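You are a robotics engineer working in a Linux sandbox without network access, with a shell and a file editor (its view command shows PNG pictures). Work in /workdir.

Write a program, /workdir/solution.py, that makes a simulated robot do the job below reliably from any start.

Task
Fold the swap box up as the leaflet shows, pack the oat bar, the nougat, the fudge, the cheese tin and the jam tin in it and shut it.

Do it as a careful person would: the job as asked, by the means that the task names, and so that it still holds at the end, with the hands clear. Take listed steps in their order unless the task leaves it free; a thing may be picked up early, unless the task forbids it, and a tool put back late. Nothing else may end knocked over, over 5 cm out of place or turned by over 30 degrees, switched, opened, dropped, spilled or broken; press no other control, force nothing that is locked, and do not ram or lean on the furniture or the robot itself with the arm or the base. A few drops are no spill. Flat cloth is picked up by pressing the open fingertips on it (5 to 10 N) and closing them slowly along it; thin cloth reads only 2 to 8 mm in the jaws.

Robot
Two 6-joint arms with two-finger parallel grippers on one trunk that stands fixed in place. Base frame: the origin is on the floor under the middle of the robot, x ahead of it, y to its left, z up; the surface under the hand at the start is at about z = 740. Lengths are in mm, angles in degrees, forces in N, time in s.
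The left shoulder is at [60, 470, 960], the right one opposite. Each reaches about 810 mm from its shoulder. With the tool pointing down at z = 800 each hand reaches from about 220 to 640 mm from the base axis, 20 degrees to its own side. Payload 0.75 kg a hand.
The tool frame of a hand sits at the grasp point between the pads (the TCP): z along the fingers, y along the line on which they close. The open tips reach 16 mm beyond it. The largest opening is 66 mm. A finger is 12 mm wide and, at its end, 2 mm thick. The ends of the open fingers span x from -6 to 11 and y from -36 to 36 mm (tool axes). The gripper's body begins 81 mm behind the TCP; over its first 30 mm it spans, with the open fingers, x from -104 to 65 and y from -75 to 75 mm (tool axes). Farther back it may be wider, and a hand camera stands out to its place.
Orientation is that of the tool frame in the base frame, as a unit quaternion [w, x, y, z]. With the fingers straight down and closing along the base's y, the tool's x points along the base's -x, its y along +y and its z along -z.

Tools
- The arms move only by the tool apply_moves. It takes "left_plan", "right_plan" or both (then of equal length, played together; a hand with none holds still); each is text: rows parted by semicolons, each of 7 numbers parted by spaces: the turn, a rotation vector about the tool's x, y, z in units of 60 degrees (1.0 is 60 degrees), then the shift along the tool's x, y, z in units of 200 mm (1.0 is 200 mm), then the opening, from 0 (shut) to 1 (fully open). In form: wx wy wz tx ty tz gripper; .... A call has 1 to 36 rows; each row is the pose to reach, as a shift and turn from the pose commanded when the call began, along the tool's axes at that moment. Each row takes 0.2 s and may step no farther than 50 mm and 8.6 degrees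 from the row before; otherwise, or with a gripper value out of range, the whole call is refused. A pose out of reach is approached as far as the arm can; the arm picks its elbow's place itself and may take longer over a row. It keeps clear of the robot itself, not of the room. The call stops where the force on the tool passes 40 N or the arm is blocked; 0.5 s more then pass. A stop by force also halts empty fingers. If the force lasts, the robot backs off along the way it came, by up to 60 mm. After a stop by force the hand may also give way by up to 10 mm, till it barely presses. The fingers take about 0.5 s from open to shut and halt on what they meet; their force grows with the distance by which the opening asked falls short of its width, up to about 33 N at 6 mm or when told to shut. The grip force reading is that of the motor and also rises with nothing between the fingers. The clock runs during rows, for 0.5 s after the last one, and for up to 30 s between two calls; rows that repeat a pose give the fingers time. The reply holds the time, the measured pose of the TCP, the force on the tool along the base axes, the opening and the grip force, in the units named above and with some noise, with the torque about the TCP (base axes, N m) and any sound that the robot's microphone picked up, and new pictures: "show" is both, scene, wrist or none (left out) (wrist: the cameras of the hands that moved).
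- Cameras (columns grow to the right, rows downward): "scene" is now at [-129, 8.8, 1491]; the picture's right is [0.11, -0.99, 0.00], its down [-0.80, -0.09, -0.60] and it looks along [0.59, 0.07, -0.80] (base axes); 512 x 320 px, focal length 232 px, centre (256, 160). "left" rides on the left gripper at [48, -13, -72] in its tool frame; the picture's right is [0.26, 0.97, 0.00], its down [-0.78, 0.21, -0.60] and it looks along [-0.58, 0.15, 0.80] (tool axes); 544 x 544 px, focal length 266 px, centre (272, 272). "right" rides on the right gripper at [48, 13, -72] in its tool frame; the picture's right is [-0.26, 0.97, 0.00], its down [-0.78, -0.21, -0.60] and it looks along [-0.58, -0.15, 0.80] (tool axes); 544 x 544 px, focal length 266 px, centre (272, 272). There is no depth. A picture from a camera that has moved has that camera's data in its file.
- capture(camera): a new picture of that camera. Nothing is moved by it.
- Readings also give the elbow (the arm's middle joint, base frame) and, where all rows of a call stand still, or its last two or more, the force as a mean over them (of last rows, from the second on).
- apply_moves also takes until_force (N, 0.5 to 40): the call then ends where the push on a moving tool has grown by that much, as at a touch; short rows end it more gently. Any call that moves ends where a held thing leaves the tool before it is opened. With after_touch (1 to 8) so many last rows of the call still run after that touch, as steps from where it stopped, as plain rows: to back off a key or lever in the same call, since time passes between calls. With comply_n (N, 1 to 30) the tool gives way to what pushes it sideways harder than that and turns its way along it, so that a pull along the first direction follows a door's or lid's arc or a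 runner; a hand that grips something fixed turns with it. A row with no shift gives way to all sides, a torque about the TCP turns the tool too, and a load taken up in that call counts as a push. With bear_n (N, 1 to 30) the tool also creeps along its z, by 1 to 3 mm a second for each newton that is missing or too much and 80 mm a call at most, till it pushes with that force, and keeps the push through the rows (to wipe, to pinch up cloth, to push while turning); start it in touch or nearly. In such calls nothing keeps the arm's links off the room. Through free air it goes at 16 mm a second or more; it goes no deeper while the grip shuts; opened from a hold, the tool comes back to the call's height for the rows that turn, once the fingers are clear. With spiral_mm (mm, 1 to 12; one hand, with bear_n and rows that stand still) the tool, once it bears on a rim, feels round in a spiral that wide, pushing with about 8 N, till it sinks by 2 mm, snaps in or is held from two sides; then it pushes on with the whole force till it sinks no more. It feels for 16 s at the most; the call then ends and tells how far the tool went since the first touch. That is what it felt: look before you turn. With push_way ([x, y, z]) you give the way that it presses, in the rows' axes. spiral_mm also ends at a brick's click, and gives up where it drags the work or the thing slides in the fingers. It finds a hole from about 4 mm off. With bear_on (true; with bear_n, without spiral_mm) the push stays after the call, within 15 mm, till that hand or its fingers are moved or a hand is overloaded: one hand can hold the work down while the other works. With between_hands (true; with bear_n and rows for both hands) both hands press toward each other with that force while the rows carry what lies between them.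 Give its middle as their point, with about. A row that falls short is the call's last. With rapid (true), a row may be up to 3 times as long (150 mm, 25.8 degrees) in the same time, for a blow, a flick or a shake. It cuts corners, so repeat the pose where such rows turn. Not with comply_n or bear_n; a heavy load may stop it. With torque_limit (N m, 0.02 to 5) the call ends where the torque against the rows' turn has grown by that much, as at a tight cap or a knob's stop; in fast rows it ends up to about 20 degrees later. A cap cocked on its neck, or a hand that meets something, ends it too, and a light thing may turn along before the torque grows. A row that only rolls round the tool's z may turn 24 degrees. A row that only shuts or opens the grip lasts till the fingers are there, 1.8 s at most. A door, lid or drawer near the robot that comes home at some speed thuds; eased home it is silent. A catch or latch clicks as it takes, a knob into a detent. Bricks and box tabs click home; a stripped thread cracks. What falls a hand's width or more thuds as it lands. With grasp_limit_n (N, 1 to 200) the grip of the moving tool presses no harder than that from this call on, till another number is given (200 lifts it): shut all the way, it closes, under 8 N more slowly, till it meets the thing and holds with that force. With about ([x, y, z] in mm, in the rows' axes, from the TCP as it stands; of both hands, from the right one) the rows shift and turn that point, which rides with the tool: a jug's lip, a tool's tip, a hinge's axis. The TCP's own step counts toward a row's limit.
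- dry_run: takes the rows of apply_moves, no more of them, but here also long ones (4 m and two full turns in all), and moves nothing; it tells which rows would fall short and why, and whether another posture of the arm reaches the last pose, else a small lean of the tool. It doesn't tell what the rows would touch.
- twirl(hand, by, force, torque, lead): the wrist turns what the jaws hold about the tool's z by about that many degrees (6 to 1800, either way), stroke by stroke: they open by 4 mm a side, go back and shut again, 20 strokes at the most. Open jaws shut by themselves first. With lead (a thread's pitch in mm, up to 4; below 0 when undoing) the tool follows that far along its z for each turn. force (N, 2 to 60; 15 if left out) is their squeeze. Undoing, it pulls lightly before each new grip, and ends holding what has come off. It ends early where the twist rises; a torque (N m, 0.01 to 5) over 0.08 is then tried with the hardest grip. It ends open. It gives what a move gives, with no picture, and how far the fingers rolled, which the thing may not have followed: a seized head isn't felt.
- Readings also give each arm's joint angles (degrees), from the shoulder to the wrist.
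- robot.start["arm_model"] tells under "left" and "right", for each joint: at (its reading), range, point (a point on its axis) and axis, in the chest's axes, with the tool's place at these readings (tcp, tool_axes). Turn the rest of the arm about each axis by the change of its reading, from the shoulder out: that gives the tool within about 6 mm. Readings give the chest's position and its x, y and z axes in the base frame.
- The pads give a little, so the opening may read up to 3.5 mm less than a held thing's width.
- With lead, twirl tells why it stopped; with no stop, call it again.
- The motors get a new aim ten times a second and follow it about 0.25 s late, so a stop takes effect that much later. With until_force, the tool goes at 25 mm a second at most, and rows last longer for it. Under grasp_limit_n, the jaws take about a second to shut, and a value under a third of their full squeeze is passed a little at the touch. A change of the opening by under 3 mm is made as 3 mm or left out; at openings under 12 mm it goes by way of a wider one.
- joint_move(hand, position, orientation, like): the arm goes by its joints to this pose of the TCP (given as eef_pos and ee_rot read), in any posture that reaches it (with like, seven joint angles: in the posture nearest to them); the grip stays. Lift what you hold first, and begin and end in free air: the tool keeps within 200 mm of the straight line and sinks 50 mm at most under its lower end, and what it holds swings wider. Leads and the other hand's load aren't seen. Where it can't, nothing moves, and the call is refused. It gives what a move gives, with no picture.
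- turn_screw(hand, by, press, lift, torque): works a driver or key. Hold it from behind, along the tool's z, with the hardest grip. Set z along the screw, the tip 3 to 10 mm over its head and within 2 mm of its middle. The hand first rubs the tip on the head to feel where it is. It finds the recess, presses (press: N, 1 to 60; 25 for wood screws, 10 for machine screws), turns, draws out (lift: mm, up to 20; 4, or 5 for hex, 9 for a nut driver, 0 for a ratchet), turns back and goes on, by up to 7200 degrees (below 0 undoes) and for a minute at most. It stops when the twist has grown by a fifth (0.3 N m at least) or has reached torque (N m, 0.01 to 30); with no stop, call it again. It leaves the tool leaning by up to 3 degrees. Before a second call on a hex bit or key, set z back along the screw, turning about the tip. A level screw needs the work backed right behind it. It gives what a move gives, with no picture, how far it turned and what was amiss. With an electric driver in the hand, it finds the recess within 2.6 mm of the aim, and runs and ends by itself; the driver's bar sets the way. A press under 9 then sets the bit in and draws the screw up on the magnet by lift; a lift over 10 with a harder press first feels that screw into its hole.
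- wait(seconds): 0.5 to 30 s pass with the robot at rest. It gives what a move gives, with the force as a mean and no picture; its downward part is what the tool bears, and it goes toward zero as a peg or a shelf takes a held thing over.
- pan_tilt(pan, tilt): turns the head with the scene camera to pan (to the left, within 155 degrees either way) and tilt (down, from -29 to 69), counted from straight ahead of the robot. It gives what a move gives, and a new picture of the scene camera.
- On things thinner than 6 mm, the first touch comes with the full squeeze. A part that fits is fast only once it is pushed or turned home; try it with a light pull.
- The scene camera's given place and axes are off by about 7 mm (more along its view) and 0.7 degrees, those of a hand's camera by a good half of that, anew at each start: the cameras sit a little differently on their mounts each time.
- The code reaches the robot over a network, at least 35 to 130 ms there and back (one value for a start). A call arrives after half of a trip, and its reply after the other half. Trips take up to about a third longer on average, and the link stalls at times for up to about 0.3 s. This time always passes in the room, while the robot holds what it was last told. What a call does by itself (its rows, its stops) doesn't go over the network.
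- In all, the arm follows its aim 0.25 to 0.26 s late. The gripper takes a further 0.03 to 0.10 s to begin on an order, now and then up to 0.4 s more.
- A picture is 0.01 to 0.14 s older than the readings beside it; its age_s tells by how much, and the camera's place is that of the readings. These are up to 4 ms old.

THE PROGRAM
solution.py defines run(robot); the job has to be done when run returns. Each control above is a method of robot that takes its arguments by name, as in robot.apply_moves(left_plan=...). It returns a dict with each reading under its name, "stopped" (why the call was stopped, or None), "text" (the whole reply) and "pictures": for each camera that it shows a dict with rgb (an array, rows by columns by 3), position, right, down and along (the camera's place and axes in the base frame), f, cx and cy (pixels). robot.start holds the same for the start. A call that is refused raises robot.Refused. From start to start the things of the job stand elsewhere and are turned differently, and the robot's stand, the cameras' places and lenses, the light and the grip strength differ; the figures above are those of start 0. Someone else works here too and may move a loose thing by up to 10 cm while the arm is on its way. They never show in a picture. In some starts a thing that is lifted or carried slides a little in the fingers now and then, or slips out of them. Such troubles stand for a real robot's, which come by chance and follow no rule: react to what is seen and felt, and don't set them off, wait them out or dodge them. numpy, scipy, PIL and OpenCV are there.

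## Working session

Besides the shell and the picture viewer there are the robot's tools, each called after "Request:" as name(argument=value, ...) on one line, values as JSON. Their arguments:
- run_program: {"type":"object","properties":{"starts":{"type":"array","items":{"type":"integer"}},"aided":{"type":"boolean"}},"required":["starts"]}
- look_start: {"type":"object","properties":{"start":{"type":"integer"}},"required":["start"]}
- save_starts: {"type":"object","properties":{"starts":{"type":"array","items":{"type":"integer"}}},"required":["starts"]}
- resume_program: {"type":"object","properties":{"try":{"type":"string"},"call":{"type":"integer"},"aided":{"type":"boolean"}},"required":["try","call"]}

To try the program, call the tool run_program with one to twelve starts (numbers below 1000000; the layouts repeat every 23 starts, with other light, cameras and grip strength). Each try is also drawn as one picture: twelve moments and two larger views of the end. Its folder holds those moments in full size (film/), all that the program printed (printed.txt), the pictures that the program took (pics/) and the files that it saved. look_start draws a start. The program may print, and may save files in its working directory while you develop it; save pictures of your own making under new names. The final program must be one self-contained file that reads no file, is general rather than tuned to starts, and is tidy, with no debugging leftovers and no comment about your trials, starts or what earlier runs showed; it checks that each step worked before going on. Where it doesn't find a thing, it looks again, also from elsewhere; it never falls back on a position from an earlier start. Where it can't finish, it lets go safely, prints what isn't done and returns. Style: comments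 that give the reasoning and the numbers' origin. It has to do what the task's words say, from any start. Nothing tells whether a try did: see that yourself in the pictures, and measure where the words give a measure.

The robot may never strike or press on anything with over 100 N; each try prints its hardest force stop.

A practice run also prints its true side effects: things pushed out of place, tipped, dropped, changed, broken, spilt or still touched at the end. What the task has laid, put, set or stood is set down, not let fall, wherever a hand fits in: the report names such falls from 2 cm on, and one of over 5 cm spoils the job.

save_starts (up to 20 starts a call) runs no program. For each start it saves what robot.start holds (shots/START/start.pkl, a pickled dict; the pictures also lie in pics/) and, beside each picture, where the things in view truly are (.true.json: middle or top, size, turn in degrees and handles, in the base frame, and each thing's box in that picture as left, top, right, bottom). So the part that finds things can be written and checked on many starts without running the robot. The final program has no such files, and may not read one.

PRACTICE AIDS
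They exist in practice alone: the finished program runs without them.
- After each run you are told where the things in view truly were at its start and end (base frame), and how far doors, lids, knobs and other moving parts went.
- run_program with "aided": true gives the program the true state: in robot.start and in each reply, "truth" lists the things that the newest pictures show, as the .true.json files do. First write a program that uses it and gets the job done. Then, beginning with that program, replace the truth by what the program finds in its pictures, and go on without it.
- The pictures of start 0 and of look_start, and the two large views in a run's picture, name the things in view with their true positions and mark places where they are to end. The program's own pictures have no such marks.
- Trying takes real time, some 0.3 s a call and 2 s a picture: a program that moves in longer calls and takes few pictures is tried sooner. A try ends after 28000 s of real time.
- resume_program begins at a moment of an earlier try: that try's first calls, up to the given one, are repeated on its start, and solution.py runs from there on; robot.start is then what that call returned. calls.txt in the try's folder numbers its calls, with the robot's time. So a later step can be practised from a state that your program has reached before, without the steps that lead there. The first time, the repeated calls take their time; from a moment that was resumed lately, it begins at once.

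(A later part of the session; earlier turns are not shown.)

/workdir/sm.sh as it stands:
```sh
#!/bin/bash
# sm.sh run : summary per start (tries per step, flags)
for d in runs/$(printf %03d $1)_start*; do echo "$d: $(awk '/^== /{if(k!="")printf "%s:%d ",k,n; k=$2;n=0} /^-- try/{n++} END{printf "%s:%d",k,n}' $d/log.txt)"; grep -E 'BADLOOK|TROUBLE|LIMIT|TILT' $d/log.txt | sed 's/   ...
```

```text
truly, parts that move: swap box left side turns from 90 (shut) to 0 (open) degrees: 0 at the start, 0 to 161.1 on the way, 91.3 at the end; swap box left front ear turns from 90 (shut) to 0 (open) degrees: -0 at the start, -78.6 to 172 on the way, 89.6 at the end; swap box left back ear turns from 90 (shut) to 0 (open) degrees: 0 at the start, -78.6 to 172 on the way, 90.7 at the end; swap box front wall turns from 90 (shut) to 0 (open) degrees: -0 at the start, -1.8 to 90.7 on the way, 89.5 at the end; swap box wall top turns from 90 (shut) to 0 (open) degrees: -0 at the start, -0.3 to 98 on the way, 82.5 at the end; swap box inner wall turns from 90 (shut) to 0 (open) degrees: 0 at the start, -0.1 to 110.4 on the way, 96.6 at the end; swap box back wall turns from 90 (shut) to 0 (open) degrees: -0 at the start, -2.3 to 90.5 on the way, 87.6 at the end; swap box left lid wing turns from 90 (shut) to 0 (open) degrees: 0 at the start, 0 to 172 on the way, 92.4 at the end
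DONE

start 40: the program ran to its end; ended at 1223 s after 786 calls; force stops 0; side effects: none; picture: runs/087_start40/film.png
truly, at the start (base frame, mm): swap box middle [365.0, 109.0, 741.0], turned 3.0 degrees; oat bar middle [303.0, -180.0, 749.0], turned -77.0 degrees; swap box inside top [365.0, 110.0, 743.0], turned 3.0 degrees; nougat middle [379.0, -160.0, 749.0], turned -72.0 degrees; fudge middle [495.0, -215.0, 748.0], turned -59.0 degrees; cheese tin middle [310.0, -304.0, 749.0], turned -93.0 degrees; jam tin middle [448.0, -318.0, 749.0], turned -84.0 degrees; swap box front wall middle [372.0, -8.0, 741.0], turned to -0.0 degrees (shut 90.0, open 0.0); swap box wall top middle [373.0, -35.0, 741.0], turned to -0.0 degrees (shut 90.0, open 0.0); swap box inner wall middle [375.0, -63.0, 741.0], turned to 0.0 degrees (shut 90.0, open 0.0); swap box left front ear middle [246.0, -16.0, 741.0], turned to -0.0 degrees (shut 90.0, open 0.0); swap box left side middle [239.0, 101.0, 741.0], turned to 0.0 degrees (shut 90.0, open 0.0); swap box right front ear middle [498.0, -2.0, 741.0], turned to -0.0 degrees (shut 90.0, open 0.0); swap box right side middle [491.0, 116.0, 741.0], turned to 0.0 degrees (shut 90.0, open 0.0); swap box back wall middle [359.0, 225.0, 741.0], turned to -0.0 degrees (shut 90.0, open 0.0); swap box left back ear middle [233.0, 217.0, 741.0], turned to 0.0 degrees (shut 90.0, open 0.0)
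truly, at the end (base frame, mm): swap box middle [340.0, 43.0, 741.0], turned 4.0 degrees; oat bar middle [286.0, 72.0, 752.0], turned -86.0 degrees; swap box inside top [340.0, 45.0, 743.0], turned 4.0 degrees; nougat middle [395.0, 83.0, 752.0], turned -87.0 degrees; fudge middle [339.0, 89.0, 751.0], turned -87.0 degrees; cheese tin middle [302.0, -2.0, 752.0], turned -91.0 degrees; jam tin middle [391.0, 3.0, 752.0], turned -82.0 degrees; swap box wall top middle [346.0, -45.0, 791.0], turned to 84.0 degrees (shut 90.0, open 0.0); swap box front wall middle [346.0, -49.0, 766.0], turned to 89.4 degrees (shut 90.0, open 0.0); swap box inner wall middle [345.0, -42.0, 767.0], turned to 95.1 degrees (shut 90.0, open 0.0); swap box lid flap middle [345.0, -37.0, 764.0], turned to 85.2 degrees (shut 90.0, open 0.0); swap box lid middle [339.0, 50.0, 787.0], turned to 94.5 degrees (shut 90.0, open 0.0); swap box right side middle [441.0, 50.0, 766.0], turned to 89.7 degrees (shut 90.0, open 0.0); swap box right lid wing middle [436.0, 54.0, 768.0], turned to 90.8 degrees (shut 90.0, open 0.0); swap box left side middle [239.0, 36.0, 766.0], turned to 91.1 degrees (shut 90.0, open 0.0); swap box left lid wing middle [243.0, 41.0, 768.0], turned to 91.9 degrees (shut 90.0, open 0.0)
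truly, parts that move: swap box front wall turns from 90 (shut) to 0 (open) degrees: -0 at the start, -1.9 to 90.8 on the way, 89.4 at the end; swap box wall top turns from 90 (shut) to 0 (open) degrees: -0 at the start, -0.5 to 98 on the way, 84 at the end; swap box inner wall turns from 90 (shut) to 0 (open) degrees: 0 at the start, -0.2 to 110.1 on the way, 95.1 at the end; swap box left front ear turns from 90 (shut) to 0 (open) degrees: -0 at the start, -75.6 to 172 on the way, 89.6 at the end; swap box left side turns from 90 (shut) to 0 (open) degrees: 0 at the start, 0 to 160.1 on the way, 91.1 at the end; swap box right front ear turns from 90 (shut) to 0 (open) degrees: -0 at the start, -78.9 to 172 on the way, 89.6 at the end; swap box right side turns from 90 (shut) to 0 (open) degrees: 0 at the start, 0 to 161.4 on the way, 89.7 at the end; swap box back wall turns from 90 (shut) to 0 (open) degrees: -0 at the start, -2.4 to 90.6 on the way, 87.6 at the end
Backing off: the oat bar isn't in the jaws
DONE

start 41: the program ran to its end; ended at 1359 s after 891 calls; force stops 0; side effects: none; picture: runs/087_start41/film.png
truly, at the start (base frame, mm): swap box middle [444.0, 33.0, 741.0], turned 7.0 degrees; oat bar middle [258.0, -183.0, 749.0], turned -91.0 degrees; swap box inside top [444.0, 35.0, 743.0], turned 7.0 degrees; nougat middle [348.0, -227.0, 749.0], turned -106.0 degrees; fudge middle [440.0, -228.0, 748.0], turned -103.0 degrees; cheese tin middle [393.0, -323.0, 749.0], turned -124.0 degrees; jam tin middle [543.0, -304.0, 749.0], turned -102.0 degrees; swap box left side middle [319.0, 17.0, 741.0], turned to 0.0 degrees (shut 90.0, open 0.0); swap box left front ear middle [334.0, -100.0, 741.0], turned to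 -0.0 degrees (shut 90.0, open 0.0); swap box left back ear middle [304.0, 132.0, 741.0], turned to 0.0 degrees (shut 90.0, open 0.0); swap box front wall middle [459.0, -82.0, 741.0], turned to -0.0 degrees (shut 90.0, open 0.0); swap box wall top middle [463.0, -110.0, 741.0], turned to -0.0 degrees (shut 90.0, open 0.0); swap box back wall middle [429.0, 149.0, 741.0], turned to -0.0 degrees (shut 90.0, open 0.0); swap box inner wall middle [466.0, -137.0, 741.0], turned to 0.0 degrees (shut 90.0, open 0.0); swap box left lid wing middle [299.0, 247.0, 741.0], turned to 0.0 degrees (shut 90.0, open 0.0); swap box right side middle [569.0, 49.0, 741.0], turned to 0.0 degrees (shut 90.0, open 0.0)
truly, at the end (base frame, mm): swap box middle [337.0, 44.0, 741.0], turned 3.0 degrees; oat bar middle [280.0, 74.0, 752.0], turned -87.0 degrees; swap box inside top [337.0, 46.0, 743.0], turned 3.0 degrees; nougat middle [392.0, 79.0, 752.0], turned -88.0 degrees; fudge middle [334.0, 84.0, 751.0], turned -89.0 degrees; cheese tin middle [293.0, -3.0, 752.0], turned -121.0 degrees; jam tin middle [383.0, 1.0, 752.0], turned -99.0 degrees; swap box wall top middle [342.0, -44.0, 791.0], turned to 82.8 degrees (shut 90.0, open 0.0); swap box front wall middle [342.0, -47.0, 766.0], turned to 89.5 degrees (shut 90.0, open 0.0); swap box inner wall middle [341.0, -40.0, 767.0], turned to 96.3 degrees (shut 90.0, open 0.0); swap box lid flap middle [341.0, -36.0, 764.0], turned to 85.1 degrees (shut 90.0, open 0.0); swap box lid middle [337.0, 52.0, 787.0], turned to 94.6 degrees (shut 90.0, open 0.0); swap box right side middle [439.0, 49.0, 766.0], turned to 89.7 degrees (shut 90.0, open 0.0); swap box right lid wing middle [433.0, 53.0, 768.0], turned to 92.3 degrees (shut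 90.0, open 0.0); swap box left side middle [237.0, 40.0, 766.0], turned to 91.2 degrees (shut 90.0, open 0.0); swap box left lid wing middle [241.0, 45.0, 768.0], turned to 92.6 degrees (shut 90.0, open 0.0)
truly, parts that move: swap box left side turns from 90 (shut) to 0 (open) degrees: 0 at the start, 0 to 161.3 on the way, 91.2 at the end; swap box left front ear turns from 90 (shut) to 0 (open) degrees: -0 at the start, -78.9 to 172.1 on the way, 89.6 at the end; swap box left back ear turns from 90 (shut) to 0 (open) degrees: 0 at the start, -78.9 to 172 on the way, 89.5 at the end; swap box front wall turns from 90 (shut) to 0 (open) degrees: -0 at the start, -0.2 to 91.2 on the way, 89.5 at the end; swap box wall top turns from 90 (shut) to 0 (open) degrees: -0 at the start, -0.6 to 98.2 on the way, 82.8 at the end; swap box back wall turns from 90 (shut) to 0 (open) degrees: -0 at the start, -2.4 to 90.6 on the way, 87.6 at the end; swap box inner wall turns from 90 (shut) to 0 (open) degrees: 0 at the start, -0.2 to 110.6 on the way, 96.3 at the end; swap box left lid wing turns from 90 (shut) to 0 (open) degrees: 0 at the start, 0 to 172 on the way, 92.6 at the end
Backing off: the oat bar isn't in the jaws
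DONE

start 42: the program ran to its end; ended at 1599 s after 1018 calls; force stops 3, the hardest at 40 N; side effects: none; picture: runs/087_start42/film.png
truly, at the start (base frame, mm): swap box middle [399.0, 43.0, 741.0], turned -6.0 degrees; oat bar middle [251.0, -218.0, 749.0], turned -101.0 degrees; swap box inside top [399.0, 45.0, 743.0], turned -6.0 degrees; nougat middle [337.0, -236.0, 749.0], turned -87.0 degrees; fudge middle [445.0, -271.0, 748.0], turned -67.0 degrees; cheese tin middle [318.0, -361.0, 749.0], turned -91.0 degrees; jam tin middle [529.0, -291.0, 749.0], turned -75.0 degrees; swap box left side middle [274.0, 56.0, 741.0], turned to 0.0 degrees (shut 90.0, open 0.0); swap box left front ear middle [262.0, -61.0, 741.0], turned to -0.0 degrees (shut 90.0, open 0.0); napkin middle [439.0, -580.0, 758.0], its own corners [[389.0, -492.0, 746.0], [350.0, -663.0, 746.0], [529.0, -679.0, 754.0], [530.0, -508.0, 746.0]], 34% lying open; swap box front wall middle [388.0, -72.0, 741.0], turned to -0.0 degrees (shut 90.0, open 0.0); wooden tray middle [440.0, -580.0, 755.0], turned -90.0 degrees; swap box wall top middle [385.0, -100.0, 741.0], turned to -0.0 degrees (shut 90.0, open 0.0); swap box inner wall middle [383.0, -127.0, 741.0], turned to 0.0 degrees (shut 90.0, open 0.0); swap box left back ear middle [285.0, 171.0, 741.0], turned to 0.0 degrees (shut 90.0, open 0.0); swap box back wall middle [410.0, 159.0, 741.0], turned to -0.0 degrees (shut 90.0, open 0.0)
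truly, at the end (base frame, mm): swap box middle [330.0, 44.0, 741.0], turned 2.0 degrees; oat bar middle [273.0, 74.0, 752.0], turned -87.0 degrees; swap box inside top [330.0, 46.0, 743.0], turned 2.0 degrees; nougat middle [385.0, 80.0, 752.0], turned -86.0 degrees; fudge middle [329.0, 83.0, 751.0], turned -88.0 degrees; cheese tin middle [288.0, -6.0, 752.0], turned -96.0 degrees; jam tin middle [378.0, -2.0, 752.0], turned -76.0 degrees; swap box wall top middle [333.0, -44.0, 791.0], turned to 83.6 degrees (shut 90.0, open 0.0); swap box front wall middle [333.0, -48.0, 766.0], turned to 89.4 degrees (shut 90.0, open 0.0); swap box inner wall middle [333.0, -41.0, 767.0], turned to 95.5 degrees (shut 90.0, open 0.0); swap box lid flap middle [318.0, 360.0, 799.0], turned to 56.3 degrees (shut 90.0, open 0.0); swap box right lid wing middle [418.0, 272.0, 780.0], turned to 91.4 degrees (shut 90.0, open 0.0); swap box lid middle [321.0, 269.0, 761.0], turned to 12.8 degrees (shut 90.0, open 0.0); swap box right side middle [432.0, 48.0, 766.0], turned to 89.6 degrees (shut 90.0, open 0.0); swap box left lid wing middle [220.0, 264.0, 779.0], turned to 75.6 degrees (shut 90.0, open 0.0); swap box left side middle [228.0, 40.0, 766.0], turned to 88.9 degrees (shut 90.0, open 0.0)
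truly, parts that move: swap box left side turns from 90 (shut) to 0 (open) degrees: 0 at the start, 0 to 160.1 on the way, 88.9 at the end; swap box left front ear turns from 90 (shut) to 0 (open) degrees: -0 at the start, -75.3 to 172.1 on the way, 89.6 at the end; swap box front wall turns from 90 (shut) to 0 (open) degrees: -0 at the start, -0.4 to 92 on the way, 89.4 at the end; swap box wall top turns from 90 (shut) to 0 (open) degrees: -0 at the start, -0.7 to 97.5 on the way, 83.6 at the end; swap box inner wall turns from 90 (shut) to 0 (open) degrees: 0 at the start, -0.3 to 110.6 on the way, 95.5 at the end; swap box left back ear turns from 90 (shut) to 0 (open) degrees: 0 at the start, -75.3 to 172 on the way, 92.2 at the end; swap box back wall turns from 90 (shut) to 0 (open) degrees: -0 at the start, -2.6 to 39.3 on the way, 0 at the end; swap box right front ear turns from 90 (shut) to 0 (open) degrees: -0 at the start, -76.7 to 172 on the way, 89.6 at the end
Backing off: stopped in row 6 (right hand): the held thing left the tool; the commanded pose is now the measured one
Backing off: stopped in row 12 (left hand): the force on the tool passed its limit at 40 N (the readings are from after the stop); the commanded pose is now the measured one
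Backing off: stopped in row 12 (left hand): the force on the tool passed its limit at 40 N (the readings are from after the stop); the commanded pose is now the measured one
Backing off: stopped in row 12 (left hand): the force on the tool passed its limit at 40 N (the readings are from after the stop); the commanded pose is now the measured one
Backing off: stopped in row 2 (left hand): the arm was blocked (hand on something outside); the commanded pose is now the measured one
Backing off: a pose is out of reach
Backing off: a pose is out of reach
Backing off: a pose is out of reach
Backing off: a pose is out of reach
NOT DONE 18 shutting the lid @ 805

start 47: the program ran to its end; ended at 1344 s after 872 calls; force stops 1, the hardest at 40 N; side effects: none; picture: runs/087_start47/film.png
truly, at the start (base frame, mm): swap box middle [375.0, 21.0, 741.0], turned -6.0 degrees; oat bar middle [285.0, -239.0, 749.0], turned -89.0 degrees; swap box inside top [375.0, 23.0, 743.0], turned -6.0 degrees; nougat middle [383.0, -270.0, 749.0], turned -87.0 degrees; fudge middle [439.0, -239.0, 748.0], turned -87.0 degrees; cheese tin middle [260.0, -341.0, 749.0], turned -115.0 degrees; jam tin middle [499.0, -335.0, 749.0], turned -45.0 degrees; swap box front wall middle [363.0, -95.0, 741.0], turned to -0.0 degrees (shut 90.0, open 0.0); swap box left side middle [250.0, 34.0, 741.0], turned to 0.0 degrees (shut 90.0, open 0.0); swap box wall top middle [360.0, -122.0, 741.0], turned to -0.0 degrees (shut 90.0, open 0.0); swap box back wall middle [387.0, 137.0, 741.0], turned to -0.0 degrees (shut 90.0, open 0.0); swap box left front ear middle [238.0, -83.0, 741.0], turned to -0.0 degrees (shut 90.0, open 0.0); swap box right side middle [501.0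, 8.0, 741.0], turned to 0.0 degrees (shut 90.0, open 0.0); swap box inner wall middle [357.0, -150.0, 741.0], turned to 0.0 degrees (shut 90.0, open 0.0); swap box left back ear middle [262.0, 149.0, 741.0], turned to 0.0 degrees (shut 90.0, open 0.0); swap box right front ear middle [488.0, -109.0, 741.0], turned to -0.0 degrees (shut 90.0, open 0.0)
truly, at the end (base frame, mm): swap box middle [342.0, 47.0, 741.0], turned 3.0 degrees; oat bar middle [282.0, 79.0, 752.0], turned -87.0 degrees; swap box inside top [342.0, 49.0, 743.0], turned 3.0 degrees; nougat middle [392.0, 87.0, 752.0], turned -87.0 degrees; fudge middle [339.0, 90.0, 751.0], turned -87.0 degrees; cheese tin middle [298.0, 0.0, 752.0], turned -143.0 degrees; jam tin middle [390.0, 5.0, 752.0], turned -43.0 degrees; swap box wall top middle [347.0, -41.0, 791.0], turned to 82.3 degrees (shut 90.0, open 0.0); swap box front wall middle [347.0, -44.0, 766.0], turned to 89.5 degrees (shut 90.0, open 0.0); swap box inner wall middle [347.0, -37.0, 767.0], turned to 96.8 degrees (shut 90.0, open 0.0); swap box lid flap middle [347.0, -33.0, 764.0], turned to 85.4 degrees (shut 90.0, open 0.0); swap box lid middle [342.0, 54.0, 787.0], turned to 94.4 degrees (shut 90.0, open 0.0); swap box right side middle [443.0, 53.0, 766.0], turned to 91.3 degrees (shut 90.0, open 0.0); swap box right lid wing middle [438.0, 57.0, 768.0], turned to 91.7 degrees (shut 90.0, open 0.0); swap box left side middle [241.0, 41.0, 766.0], turned to 90.1 degrees (shut 90.0, open 0.0); swap box left lid wing middle [246.0, 46.0, 768.0], turned to 94.6 degrees (shut 90.0, open 0.0)
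truly, parts that move: swap box front wall turns from 90 (shut) to 0 (open) degrees: -0 at the start, -0.2 to 91 on the way, 89.5 at the end; swap box left side turns from 90 (shut) to 0 (open) degrees: 0 at the start, 0 to 159.2 on the way, 90.1 at the end; swap box wall top turns from 90 (shut) to 0 (open) degrees: -0 at the start, -0.7 to 97.9 on the way, 82.3 at the end; swap box back wall turns from 90 (shut) to 0 (open) degrees: -0 at the start, -2.4 to 90.6 on the way, 87.7 at the end; swap box left front ear turns from 90 (shut) to 0 (open) degrees: -0 at the start, -72.4 to 172.1 on the way, 89.6 at the end; swap box right side turns from 90 (shut) to 0 (open) degrees: 0 at the start, 0 to 161.5 on the way, 91.3 at the end; swap box inner wall turns from 90 (shut) to 0 (open) degrees: 0 at the start, -0.3 to 110.3 on the way, 96.8 at the end; swap box left back ear turns from 90 (shut) to 0 (open) degrees: 0 at the start, -72.3 to 172 on the way, 91.5 at the end
DONE

start 50: the program ran to its end; ended at 1238 s after 794 calls; force stops 0; side effects: none; picture: runs/087_start50/film.png
truly, at the start (base frame, mm): swap box middle [432.0, 105.0, 741.0], turned 14.0 degrees; oat bar middle [253.0, -235.0, 749.0], turned -55.0 degrees; swap box inside top [432.0, 107.0, 743.0], turned 14.0 degrees; nougat middle [372.0, -191.0, 749.0], turned -74.0 degrees; fudge middle [449.0, -206.0, 748.0], turned -70.0 degrees; cheese tin middle [276.0, -332.0, 749.0], turned -109.0 degrees; jam tin middle [510.0, -330.0, 749.0], turned -74.0 degrees; swap box left front ear middle [339.0, -39.0, 741.0], turned to -0.0 degrees (shut 90.0, open 0.0); swap box left side middle [310.0, 75.0, 741.0], turned to 0.0 degrees (shut 90.0, open 0.0); swap box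 front wall middle [461.0, -7.0, 741.0], turned to -0.0 degrees (shut 90.0, open 0.0); napkin middle [439.0, -580.0, 758.0], its own corners [[389.0, -492.0, 746.0], [350.0, -663.0, 746.0], [529.0, -679.0, 754.0], [530.0, -508.0, 746.0]], 34% lying open; swap box wall top middle [467.0, -34.0, 741.0], turned to -0.0 degrees (shut 90.0, open 0.0); wooden tray middle [440.0, -580.0, 755.0], turned -90.0 degrees; swap box left back ear middle [282.0, 187.0, 741.0], turned to 0.0 degrees (shut 90.0, open 0.0); swap box inner wall middle [474.0, -61.0, 741.0], turned to 0.0 degrees (shut 90.0, open 0.0); swap box back wall middle [404.0, 218.0, 741.0], turned to -0.0 degrees (shut 90.0, open 0.0)
truly, at the end (base frame, mm): swap box middle [326.0, 47.0, 741.0], turned 4.0 degrees; oat bar middle [270.0, 78.0, 752.0], turned -86.0 degrees; swap box inside top [326.0, 49.0, 743.0], turned 4.0 degrees; nougat middle [381.0, 87.0, 752.0], turned -86.0 degrees; fudge middle [323.0, 89.0, 751.0], turned -87.0 degrees; cheese tin middle [283.0, 0.0, 752.0], turned -106.0 degrees; jam tin middle [372.0, 7.0, 752.0], turned -71.0 degrees; swap box wall top middle [332.0, -41.0, 791.0], turned to 83.2 degrees (shut 90.0, open 0.0); swap box front wall middle [332.0, -45.0, 766.0], turned to 89.5 degrees (shut 90.0, open 0.0); swap box inner wall middle [332.0, -38.0, 767.0], turned to 96.2 degrees (shut 90.0, open 0.0); swap box lid flap middle [332.0, -33.0, 764.0], turned to 85.1 degrees (shut 90.0, open 0.0); swap box lid middle [326.0, 54.0, 787.0], turned to 94.4 degrees (shut 90.0, open 0.0); swap box right side middle [428.0, 54.0, 766.0], turned to 89.7 degrees (shut 90.0, open 0.0); swap box right lid wing middle [422.0, 58.0, 768.0], turned to 91.2 degrees (shut 90.0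, open 0.0); swap box left side middle [225.0, 40.0, 766.0], turned to 90.8 degrees (shut 90.0, open 0.0); swap box left lid wing middle [230.0, 45.0, 768.0], turned to 92.4 degrees (shut 90.0, open 0.0)
truly, parts that move: swap box left front ear turns from 90 (shut) to 0 (open) degrees: -0 at the start, -78.8 to 172 on the way, 89.6 at the end; swap box left side turns from 90 (shut) to 0 (open) degrees: 0 at the start, 0 to 161.4 on the way, 90.8 at the end; swap box front wall turns from 90 (shut) to 0 (open) degrees: -0 at the start, -0.8 to 90.8 on the way, 89.5 at the end; swap box wall top turns from 90 (shut) to 0 (open) degrees: -0 at the start, -0.2 to 98 on the way, 83.2 at the end; swap box left back ear turns from 90 (shut) to 0 (open) degrees: 0 at the start, -78.8 to 172 on the way, 91.3 at the end; swap box inner wall turns from 90 (shut) to 0 (open) degrees: 0 at the start, 0 to 110.4 on the way, 96.2 at the end; swap box back wall turns from 90 (shut) to 0 (open) degrees: -0 at the start, -2.4 to 90.6 on the way, 87.8 at the end; swap box right front ear turns from 90 (shut) to 0 (open) degrees: -0 at the start, -78.8 to 172 on the way, 89.6 at the end
DONE

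start 57: the program ran to its end; ended at 1306 s after 822 calls; force stops 0; side effects: none; picture: runs/087_start57/film.png
truly, at the start (base frame, mm): swap box middle [384.0, 97.0, 741.0], turned 32.0 degrees; oat bar middle [256.0, -239.0, 749.0], turned -86.0 degrees; swap box inside top [383.0, 98.0, 743.0], turned 32.0 degrees; nougat middle [423.0, -178.0, 749.0], turned -78.0 degrees; fudge middle [504.0, -129.0, 748.0], turned -76.0 degrees; cheese tin middle [292.0, -355.0, 749.0], turned -76.0 degrees; jam tin middle [400.0, -337.0, 749.0], turned -53.0 degrees; swap box left side middle [276.0, 31.0, 741.0], turned to 0.0 degrees (shut 90.0, open 0.0); swap box left front ear middle [338.0, -69.0, 741.0], turned to -0.0 degrees (shut 90.0, open 0.0); swap box left back ear middle [216.0, 129.0, 741.0], turned to 0.0 degrees (shut 90.0, open 0.0); swap box front wall middle [444.0, -2.0, 741.0], turned to -0.0 degrees (shut 90.0, open 0.0); swap box wall top middle [459.0, -26.0, 741.0], turned to -0.0 degrees (shut 90.0, open 0.0); swap box inner wall middle [473.0, -49.0, 741.0], turned to -0.0 degrees (shut 90.0, open 0.0); swap box back wall middle [323.0, 196.0, 741.0], turned to -0.0 degrees (shut 90.0, open 0.0); swap box right side middle [491.0, 163.0, 741.0], turned to 0.0 degrees (shut 90.0, open 0.0); swap box left lid wing middle [164.0, 232.0, 741.0], turned to 0.0 degrees (shut 90.0, open 0.0)
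truly, at the end (base frame, mm): swap box middle [343.0, 45.0, 741.0], turned 3.0 degrees; oat bar middle [286.0, 78.0, 752.0], turned -89.0 degrees; swap box inside top [343.0, 47.0, 743.0], turned 3.0 degrees; nougat middle [398.0, 83.0, 752.0], turned -88.0 degrees; fudge middle [338.0, 85.0, 751.0], turned -88.0 degrees; cheese tin middle [301.0, -1.0, 752.0], turned -75.0 degrees; jam tin middle [388.0, 1.0, 752.0], turned -52.0 degrees; swap box wall top middle [347.0, -43.0, 791.0], turned to 83.2 degrees (shut 90.0, open 0.0); swap box front wall middle [347.0, -47.0, 766.0], turned to 89.5 degrees (shut 90.0, open 0.0); swap box inner wall middle [347.0, -40.0, 767.0], turned to 95.9 degrees (shut 90.0, open 0.0); swap box lid flap middle [347.0, -35.0, 764.0], turned to 85.2 degrees (shut 90.0, open 0.0); swap box lid middle [343.0, 52.0, 787.0], turned to 94.6 degrees (shut 90.0, open 0.0); swap box right side middle [444.0, 50.0, 766.0], turned to 90.9 degrees (shut 90.0, open 0.0); swap box right lid wing middle [439.0, 54.0, 768.0], turned to 91.3 degrees (shut 90.0, open 0.0); swap box left side middle [242.0, 40.0, 766.0], turned to 91.3 degrees (shut 90.0, open 0.0); swap box left lid wing middle [246.0, 45.0, 768.0], turned to 90.9 degrees (shut 90.0, open 0.0)
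truly, parts that move: swap box left side turns from 90 (shut) to 0 (open) degrees: 0 at the start, 0 to 161.3 on the way, 91.3 at the end; swap box left front ear turns from 90 (shut) to 0 (open) degrees: -0 at the start, -78.9 to 172 on the way, 89.6 at the end; swap box left back ear turns from 90 (shut) to 0 (open) degrees: 0 at the start, -78.8 to 172 on the way, 89.5 at the end; swap box front wall turns from 90 (shut) to 0 (open) degrees: -0 at the start, -0.9 to 90.7 on the way, 89.5 at the end; swap box wall top turns from 90 (shut) to 0 (open) degrees: -0 at the start, -0.8 to 97.9 on the way, 83.2 at the end; swap box inner wall turns from 90 (shut) to 0 (open) degrees: -0 at the start, -0.4 to 109.6 on the way, 95.9 at the end; swap box back wall turns from 90 (shut) to 0 (open) degrees: -0 at the start, -2.3 to 90.5 on the way, 87.6 at the end; swap box right side turns from 90 (shut) to 0 (open) degrees: 0 at the start, 0 to 161.5 on the way, 90.9 at the end
DONE
```

```bash
cd /workdir; ./sm.sh 87 0; for s in 36 42; do echo "#### $s"; grep -n 'Lw' runs/087_start$s/log.txt | cut -c1-140 | head -14; sed -n '/^== 18/,$p' runs/087_start$s/log.txt | cut -c1-150 | head -18; done
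```

```text
runs/087_start23: 0:1 1:2 2:2 3:2 4:2 5:2 6:2 7:2 8:2 9:1 10:2 11:2 12:1 13:1 14:1 15:1 16:1 17:1 18:1 DONE:0
runs/087_start33: 0:1 1:2 2:2 3:2 4:2 5:2 6:2 7:2 8:1 9:1 10:3 11:2 12:1 13:1 14:1 15:1 16:1 17:1 18:1 DONE:0
runs/087_start36: 0:1 1:2 2:2 3:2 4:2 5:2 6:2 7:2 8:1 9:1 10:2 11:2 12:1 13:2 14:1 15:1 16:1 17:1 18:8
runs/087_start37: 0:1 1:2 2:2 3:2 4:2 5:2 6:2 7:2 8:1 9:1 10:2 11:2 12:1 13:1 14:1 15:2 16:1 17:1 18:1 DONE:0
runs/087_start38: 0:1 1:2 2:2 3:2 4:2 5:2 6:2 7:2 8:1 9:1 10:2 11:2 12:1 13:2 14:1 15:2 16:1 17:1 18:1 DONE:0
runs/087_start39: 0:1 1:2 2:2 3:2 4:2 5:2 6:2 7:2 8:1 9:1 10:2 11:2 12:1 13:1 14:1 15:1 16:1 17:1 18:1 DONE:0
runs/087_start40: 0:1 1:2 2:2 3:2 4:2 5:2 6:2 7:2 8:1 9:1 10:2 11:2 12:1 13:2 14:1 15:1 16:1 17:1 18:1 DONE:0
runs/087_start41: 0:1 1:2 2:2 3:2 4:2 5:2 6:2 7:2 8:1 9:1 10:2 11:3 12:1 13:2 14:1 15:1 16:1 17:1 18:1 DONE:0
runs/087_start42: 0:1 1:2 2:2 3:2 4:2 5:2 6:2 7:2 8:1 9:1 10:2 11:2 12:1 13:1 14:3 15:1 16:1 17:1 18:8
runs/087_start47: 0:1 1:2 2:2 3:2 4:2 5:2 6:2 7:2 8:1 9:1 10:2 11:3 12:1 13:1 14:1 15:2 16:1 17:1 18:1 DONE:0
runs/087_start50: 0:1 1:2 2:2 3:2 4:2 5:2 6:2 7:2 8:1 9:1 10:2 11:2 12:1 13:1 14:1 15:1 16:1 17:1 18:1 DONE:0
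runs/087_start57: 0:1 1:2 2:2 3:2 4:2 5:2 6:2 7:2 8:1 9:1 10:2 11:3 12:1 13:1 14:1 15:1 16:1 17:1 18:1 DONE:0
#### 36
277:#469 wing:1622 L e[-1  2  0] F[-3 -1  3] w1.9 bw=24 lid=0 flap=-19 Lw=123
278:#470 wing:1623 L e[ 0  1 -1] F[ 0 -1 -5] w29.8 flap=-11 Lw=62
279:#473 look [432  36   2] d[ 0.9 -0.3 -0.2] 147/153 159/163 7/7 bw:22/24 Lw:62/62?  
283:#478 squeeze:1590<wing L e[-5  3 -3] F[-6  5 -3] w29.2 Lw=88 box[437  27  -1]
285:#480 squeeze:1592<wing L e[-5  4 -4] F[-9  6  6] w3.8 lid=-5 flap=-7 Lw=154
286:#481 squeeze:1598<wing L e[-2  1 -1] F[-2 -2 -7] w66.0 bw=27 Lw=81
288:#484 look [437  32  -2] d[ 1.3 -0.4 -0.1] 147/153 158/162 8/8 bw:25/27 Lw:89/81  BADLOOK
402:#606 swing_lid:1988<shut L e[18 -5 42] F[2 0 1] w0.1 Ls=89 lid=41 Lw=77 box[354  36   0] !!stopped in row 12 (left hand): the force on t
487:#723 swing_lid:1988<shut L e[15 -5 45] F[2 0 2] w0.0 lid=46 Lw=75 box[359  32  -2] !!stopped in row 12 (left hand): the force on the too
== 18 shutting the lid @591 t1144
-- try @591
#593 look [336  50   3] d[0.2 0.3 0.1] 154/164 165/169 53/56   
#598 pinch_wall:1307<swing_lid R e[-1  0 -3] F[1 1 4] w8.3 
#599 pinch_wall:1307<swing_lid R e[-1  0 -3] F[0 0 5] w8.3 
#602 swing_lid:1983<shut L e[ 3  1 -1] F[2 1 3] w0.0 
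#603 swing_lid:1984<shut R e[-1  0 -3] F[-6 -7  8] w8.3 
#604 swing_lid:1985<shut L e[2 1 1] F[-4  6  2] w0.0 lid=17
#605 swing_lid:1987<shut R e[ 3  1 -3] F[2 1 3] w32.3 iw=96
#606 swing_lid:1988<shut L e[18 -5 42] F[2 0 1] w0.1 Ls=89 lid=41 Lw=77 box[354  36   0] !!stopped in row 12 (left hand): the force on the tool passed
#606 TROUBLE stopped in row 12 (left hand): the force on the tool passed its limit at 40 N (the readings are from after the stop); the commanded pose 
#607 rise:1187<back_off L e[-3 -2  9] F[ 1 -1 -4] w0.0 lid=29
#608 withdraw:1219<back_off R e[-2  0  0] F[-3 -1  0] w52.3 
#609 withdraw:1220<back_off R e[1 4 7] F[ 6  5 -8] w52.3 
#612 look [351  41   0] d[ 0.8 -0.6 -0.2] 126/132 139/143 82/86 bw:35/26? lid:19/29? flap:56/58  
-- try @612
#613 reach:1195<aim_camera L e[ 1  3 -5] F[ 3 -5  2] w65.8 bw=38
#614 look [351  41   0] d[ 0.9 -0.7 -0.2] 189/202 162/164 82/84   
#### 42
276:#486 wing:1622 L e[-3  1 -1] F[-4  0  4] w1.9 lid=1 flap=-20 Lw=122
277:#487 wing:1623 L e[-4  2 -2] F[-1  0 -6] w29.8 bw=23 flap=-10 Lw=62
279:#490 look [433  42   2] d[0.1 0.1 0.3] 150/150 134/134 7/8 bw:22/23 Lw:64/62?  
283:#495 squeeze:1590<wing L e[-7  4 -4] F[-7  4 -3] w28.6 Lw=85 box[431  39   0]
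284:#496 squeeze:1590<wing L e[-5  3 -2] F[-6  6 -3] w28.6 Lw=87
287:#499 squeeze:1592<wing L e[-6  5 -5] F[-9  3  5] w3.4 lid=-4 flap=-7 Lw=157
288:#500 squeeze:1598<wing L e[-3  1 -1] F[-1 -2 -6] w66.0 bw=27 Lw=83
290:#503 look [438  39  -2] d[1.  0.6 0. ] 147/150 128/136 13/13 bw:25/27 Lw:86/83  
413:#634 swing_lid:1988<shut L e[15 -7 42] F[ 3 -1  2] w0.0 lid=41 Lw=79 box[344  40  -1] !!stopped in row 12 (left hand): the force on the 
455:#697 swing_lid:1988<shut L e[15 -7 46] F[ 4 -2  1] w9.8 lid=41 Lw=76 box[349  37  -1] !!stopped in row 12 (left hand): the force on the 
== 18 shutting the lid @619 t1203
-- try @619
#621 look [333  51   2] d[-2.  -0.6  0.5] 94/105 96/102 59/96   
#626 pinch_wall:1307<swing_lid R e[ 1  2 -2] F[3 4 6] w8.3 wt=84
#627 pinch_wall:1307<swing_lid R e[ 1  2 -2] F[3 3 7] w8.3 
#630 swing_lid:1983<shut L e[3 2 0] F[1 0 3] w0.0 
  LIMIT [ 14.3  29.6 138.1 -77.1  72.3 172.7]
#631 swing_lid:1984<shut R e[ 1  2 -2] F[0 2 8] w8.3 
#632 swing_lid:1985<shut L e[2 1 0] F[-5  5  2] w0.0 lid=17
#633 swing_lid:1987<shut R e[ 2  0 -1] F[1 1 4] w32.3 
#634 swing_lid:1988<shut L e[15 -7 42] F[ 3 -1  2] w0.0 lid=41 Lw=79 box[344  40  -1] !!stopped in row 12 (left hand): the force on the tool passed it
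#634 TROUBLE stopped in row 12 (left hand): the force on the tool passed its limit at 40 N (the readings are from after the stop); the commanded pose 
#635 rise:1187<back_off L e[ 1 -1  6] F[ 1  0 -4] w0.0 lid=30
#636 withdraw:1219<back_off R e[-2  0 -1] F[-2 -1 -2] w52.4 
#637 withdraw:1220<back_off R e[1 5 7] F[ 6  5 -6] w52.4 
#640 look [346  39  -1] d[-0.8 -3.4 -0. ] 40/45 78/93 55/62 bw:44/26? lid:7/30? flap:59/58  
-- try @640
#641 reach:1195<aim_camera L e[-4  1 -4] F[ 2 -3  4] w66.0 bw=38
```

```bash
cd /workdir && for s in 36 42 41 50; do echo "#### $s"; sed -n '/^== 11/,/^== 12/p' runs/087_start$s/log.txt | sed -n '/Lw:6/,$p' | cut -c1-120; done; echo; for s in 33 50; do sed -n '/^== 10/,/^== 11/p' runs/087_start$s/log.txt | sed -n '/Rw:[56]/,$p' | cut -c1-120; done; grep -h 'squeeze:1592<wing' runs/087_start*/log.txt | cut -c20-100
```

```text
#### 36
#473 look [432  36   2] d[ 0.9 -0.3 -0.2] 147/153 159/163 7/7 bw:22/24 Lw:62/62?  
-- try @473
#476 squeeze:1587<wing L e[-3  2 -2] F[-3  0  4] w66.0 
#477 squeeze:1589<wing L e[ 0  1 -2] F[ 3  1 -7] w54.0 bw=29
#478 squeeze:1590<wing L e[-5  3 -3] F[-6  5 -3] w29.2 Lw=88 box[437  27  -1]
#479 squeeze:1590<wing L e[-2  3 -2] F[-6  5 -2] w29.2 
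#480 squeeze:1592<wing L e[-5  4 -4] F[-9  6  6] w3.8 lid=-5 flap=-7 Lw=154
#481 squeeze:1598<wing L e[-2  1 -1] F[-2 -2 -7] w66.0 bw=27 Lw=81
#482 rise:1187<reach L e[-1  1 -2] F[-1 -1 -5] w66.0 lid=-2
#484 look [437  32  -2] d[ 1.3 -0.4 -0.1] 147/153 158/162 8/8 bw:25/27 Lw:89/81  BADLOOK
== 12 flap @484 t947
#### 42
#490 look [433  42   2] d[0.1 0.1 0.3] 150/150 134/134 7/8 bw:22/23 Lw:64/62?  
-- try @490
#493 squeeze:1587<wing L e[-5  3 -2] F[-4  0  4] w65.5 
#494 squeeze:1589<wing L e[-2  2 -2] F[ 4  1 -8] w53.9 bw=29
#495 squeeze:1590<wing L e[-7  4 -4] F[-7  4 -3] w28.6 Lw=85 box[431  39   0]
#496 squeeze:1590<wing L e[-5  3 -2] F[-6  6 -3] w28.6 Lw=87
#497 squeeze:1590<wing L e[-4  3 -2] F[-7  6 -1] w28.6 
#498 squeeze:1590<wing L e[-4  3 -2] F[-6  5 -2] w28.6 
#499 squeeze:1592<wing L e[-6  5 -5] F[-9  3  5] w3.4 lid=-4 flap=-7 Lw=157
#500 squeeze:1598<wing L e[-3  1 -1] F[-1 -2 -6] w66.0 bw=27 Lw=83
#501 rise:1187<reach L e[-3  1 -1] F[-1 -1 -4] w66.0 lid=-2
#503 look [438  39  -2] d[1.  0.6 0. ] 147/150 128/136 13/13 bw:25/27 Lw:86/83  
== 12 flap @503 t986
#### 41
#514 look [433  41   2] d[0.6 0.  0. ] 144/151 156/157 12/18 bw:24/25 Lw:62/62  
-- try @514
#517 squeeze:1587<wing L e[-4  1  0] F[-4 -1  4] w66.0 
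#518 squeeze:1589<wing L e[ 0  0 -2] F[ 5  0 -8] w54.1 bw=30
#519 squeeze:1590<wing L e[-7  1 -2] F[-7  4 -2] w28.9 Lw=90 box[431  35   0]
#520 squeeze:1590<wing L e[-2  1 -1] F[-4  6 -2] w28.9 
#521 squeeze:1592<wing L e[-5  2 -3] F[-8  2  4] w5.4 lid=-6 flap=-6 Lw=149
#522 squeeze:1598<wing L e[-2  0 -1] F[-1 -1 -6] w66.0 Lw=78
#523 rise:1187<reach L e[-2  0 -2] F[-2 -2 -6] w66.0 lid=-1
#525 look [438  37  -2] d[ 1.1  0.1 -0.2] 146/151 151/153 21/30 bw:28/29 Lw:79/78  
-- try @525
#528 squeeze:1587<wing L e[-3  1 -1] F[-4 -1  4] w66.0 
#529 squeeze:1589<wing L e[-1  0 -1] F[ 5  1 -6] w54.1 bw=34
#530 squeeze:1590<wing L e[-7 -1 -3] F[-10   1   3] w28.6 bw=32 Lw=120 box[433  34  -2]
#531 squeeze:1590<wing L e[-2 -1 -2] F[-10   0   2] w28.6 Lw=122
#532 squeeze:1592<wing L e[-5  1 -4] F[-8  3  3] w4.4 bw=34 lid=-4 Lw=172
#533 squeeze:1598<wing L e[-2 -1 -1] F[ 0 -1 -6] w66.0 bw=26 Lw=93
#534 rise:1187<reach L e[-1  0 -1] F[ 0 -2 -5] w66.0 lid=-2
#536 look [437  37  -3] d[ 0.9 -0.4  0. ] 145/151 150/155 29/36 bw:24/26 Lw:93/93  
== 12 flap @536 t1030
#### 50
#482 look [430  37   2] d[ 0.7 -0.  -0.1] 146/152 149/150 8/8 bw:24/25 Lw:62/61  
-- try @482
#485 squeeze:1587<wing L e[-4  1  1] F[-3 -1  4] w66.0 
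#486 squeeze:1589<wing L e[-1  1 -2] F[ 4  1 -7] w54.0 bw=31
#487 squeeze:1590<wing L e[-7  2 -3] F[-7  4 -4] w29.2 Lw=94 box[423  32   0]
#488 squeeze:1590<wing L e[-3  0 -1] F[-6  2 -4] w29.1 
#489 squeeze:1592<wing L e[-6  1 -3] F[-6  1  3] w2.7 lid=-4 flap=-5 Lw=172
#490 squeeze:1598<wing L e[-3  0  1] F[-1 -1 -6] w65.7 bw=27 Lw=92
#491 rise:1187<reach L e[-2  0  0] F[ 0 -1 -5] w65.7 lid=-3
#493 look [435  34  -1] d[1.1 0.  0. ] 136/151 144/155 9/10 bw:24/27 Lw:93/92  
== 12 flap @493 t953

#422 look [405  39   3] d[ 1.7 -0.5  0.6] 153/156 155/164 11/17 bw:26/30 Rw:59/61  
-- try @422
#425 squeeze:1587<wing L e[ 5 -5  2] F[10  0 -6] w65.9 
#426 squeeze:1589<wing L e[ 6 -3  3] F[ 9  1 -6] w53.9 bw=34
#427 squeeze:1590<wing L e[11  3  4] F[ 1  0 -1] w28.3 bw=32 lid=-0 flap=-6 Rw=100 box[401  41   5] !!stopped in row 7 (
#428 squeeze:1590<wing R e[-6 -7  0] F[ 8 10 12] w0.0 Rw=66 box[396  34   6]
#429 squeeze:1590<wing L e[5 1 6] F[11  0 -7] w28.2 Rw=79
#430 squeeze:1590<wing L e[4 2 5] F[5 1 0] w28.3 Rw=82
#431 squeeze:1590<wing L e[3 3 4] F[3 2 1] w28.5 
#432 squeeze:1590<wing L e[3 3 4] F[6 3 2] w28.5 
#433 squeeze:1592<wing L e[8 4 8] F[ 9  1 -5] w0.0 bw=34 Rw=69 box[394  35   8]
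#434 squeeze:1598<wing L e[2 0 8] F[-1  0 -6] w65.8 bw=29 Rw=61
#437 look [396  35   9] d[ 1.5 -0.3  0.5] 152/156 148/148 13/14 bw:28/29 Rw:57/61  
-- try @437
#438 rise:1182<reach R e[-5 -6  1] F[ 9 11 -4] w0.0 bw=28 box[390  30   9]
#443 pinch_wall:1307<carry R e[ 0 -2 -2] F[-1 -1  5] w8.5 wt=82
#444 pinch_wall:1307<carry R e[ 0 -2 -2] F[-1  0  6] w8.5 
#445 carry:1323<wing R e[ 0  0 -2] F[10 12 -5] w8.5  box[391  38   3]
#446 release_wall:1312<carry R e[-1  0 -2] F[10 13 -5] w8.5 
#447 release_wall:1313<carry R e[-1  0 -1] F[ 9 10 -6] w26.6 
#450 look [391  36   3] d[-0.1 -1.   0.7] 173/182 153/175 38/38   
#457 look [393  41   3] d[1.  3.2 1. ] 142/152 146/164 14/17   
#460 squeeze:1587<wing L e[ 3 -3 -1] F[ 9  1 -7] w65.8 
#461 squeeze:1589<wing L e[ 2 -3  0] F[10  1 -6] w53.4 bw=35
#462 squeeze:1590<wing L e[8 3 1] F[13  2 -4] w27.7 bw=32 Rw=107 box[390  41   5]
#463 squeeze:1590<wing L e[6 4 1] F[12  2 -3] w27.5 Rw=109
#464 squeeze:1590<wing L e[5 4 1] F[10  2 -2] w27.5 
#465 squeeze:1590<wing L e[5 4 1] F[12  2 -1] w27.7 
#466 squeeze:1592<wing L e[ 8  5 -1] F[12  3  0] w4.5 bw=35 lid=-4 Rw=172
#467 squeeze:1598<wing L e[ 0 -2 -1] F[-1  0 -6] w65.6 bw=26 Rw=91
#468 rise:1187<reach L e[-2 -1  0] F[ 0 -1 -6] w65.6 lid=-2
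#470 look [392  42   5] d[1.5 0.1 0.7] 152/155 162/162 6/17 bw:24/26 Rw:91/91  
== 11 left_wing @470 t910
#440 look [405  39   2] d[-0.2  0.2  0.3] 143/149 149/149 7/7 bw:27/30 Rw:62/60  
-- try @440
#443 squeeze:1587<wing L e[ 2 -2  2] F[ 8  0 -6] w65.5 
#444 squeeze:1589<wing L e[ 2 -2  0] F[ 2 -1 -4] w53.6 bw=35
#445 squeeze:1590<wing L e[8 3 4] F[12  1 -3] w28.9 lid=-0 flap=-5 Rw=110 box[394  38   4]
#446 squeeze:1590<wing L e[6 4 3] F[10  2 -2] w28.9 bw=33
#447 squeeze:1590<wing L e[5 5 3] F[6 2 0] w28.9 
#448 squeeze:1590<wing L e[5 5 3] F[8 3 2] w28.9 
#449 squeeze:1592<wing L e[7 7 2] F[ 9  3 -2] w4.0 bw=36 lid=-5 Rw=172
#450 squeeze:1598<wing L e[ 2 -2  2] F[ 1 -1 -6] w66.0 bw=27 Rw=91
#451 rise:1187<reach L e[ 3 -2  1] F[ 0  0 -5] w66.0 lid=-2
#453 look [404  41   5] d[0.4 0.5 0.2] 145/151 157/157 9/9 bw:25/27 Rw:90/91  
== 11 left_wing @453 t879
ing L e[9 6 1] F[12  4 -1] w4.0 bw=37 lid=-6 Rw=172
ing L e[-4  1 -3] F[-9  3  4] w3.2 bw=34 lid=-5 flap=-6 Lw=172
ing L e[8 4 8] F[ 9  1 -5] w0.0 bw=34 Rw=69 box[394  35   8]
ing L e[ 8  5 -1] F[12  3  0] w4.5 bw=35 lid=-4 Rw=172
ing L e[-3  0 -1] F[-8  3  2] w3.5 bw=33 lid=-4 flap=-7 Lw=172
ing L e[ 5  4 -1] F[11  3 -1] w4.3 bw=37 lid=-6 Rw=172
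ing L e[-5  4 -4] F[-9  6  6] w3.8 lid=-5 flap=-7 Lw=154
ing L e[7 3 1] F[9 2 1] w4.9 bw=36 lid=-5 Rw=172
ing L e[-2  0 -2] F[-8  3  1] w3.8 bw=35 lid=-5 flap=-8 Lw=172
ing L e[ 5  5 -1] F[10  2  0] w4.0 bw=35 lid=-4 Rw=172
ing L e[-5  4 -4] F[-7  4  5] w4.2 lid=-4 flap=-6 Lw=157
ing L e[ 6  4 -2] F[11  3 -1] w4.1 bw=36 lid=-5 Rw=172
ing L e[-3  3 -3] F[-9  5  5] w3.0 bw=32 lid=-5 flap=-7 Lw=172
ing L e[6 7 1] F[10  2 -6] w4.3 lid=-4 Rw=172
ing L e[-4  1 -2] F[-9  3  5] w3.8 bw=33 lid=-4 Lw=172
ing L e[6 5 0] F[12  2  0] w4.1 bw=36 lid=-5 Rw=172
ing L e[-5  2 -3] F[-8  2  4] w5.4 lid=-6 flap=-6 Lw=149
ing L e[-5  1 -4] F[-8  3  3] w4.4 bw=34 lid=-4 Lw=172
ing L e[ 6  9 -1] F[11  3 -2] w3.6 bw=36 lid=-5 Rw=172
ing L e[-6  5 -5] F[-9  3  5] w3.4 lid=-4 flap=-7 Lw=157
ing L e[7 5 1] F[11  2  0] w4.0 bw=37 lid=-5 Rw=172
ing L e[-3  4 -5] F[-7  3  3] w2.4 bw=32 lid=-5 flap=-7 Lw=172
ing L e[-5  0 -3] F[-6  2  4] w4.8 bw=32 lid=-4 Lw=172 box[437  40  -2]
ing L e[7 7 2] F[ 9  3 -2] w4.0 bw=36 lid=-5 Rw=172
ing L e[-6  1 -3] F[-6  1  3] w2.7 lid=-4 flap=-5 Lw=172
ing L e[ 4  5 -1] F[10  1 -1] w4.7 bw=34 lid=-3 Rw=172
ing L e[-4  3 -3] F[-8  4  5] w5.9 lid=-3 flap=-6 Lw=154
ing L e[-5  1 -4] F[-9  1  4] w4.7 Lw=172
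```

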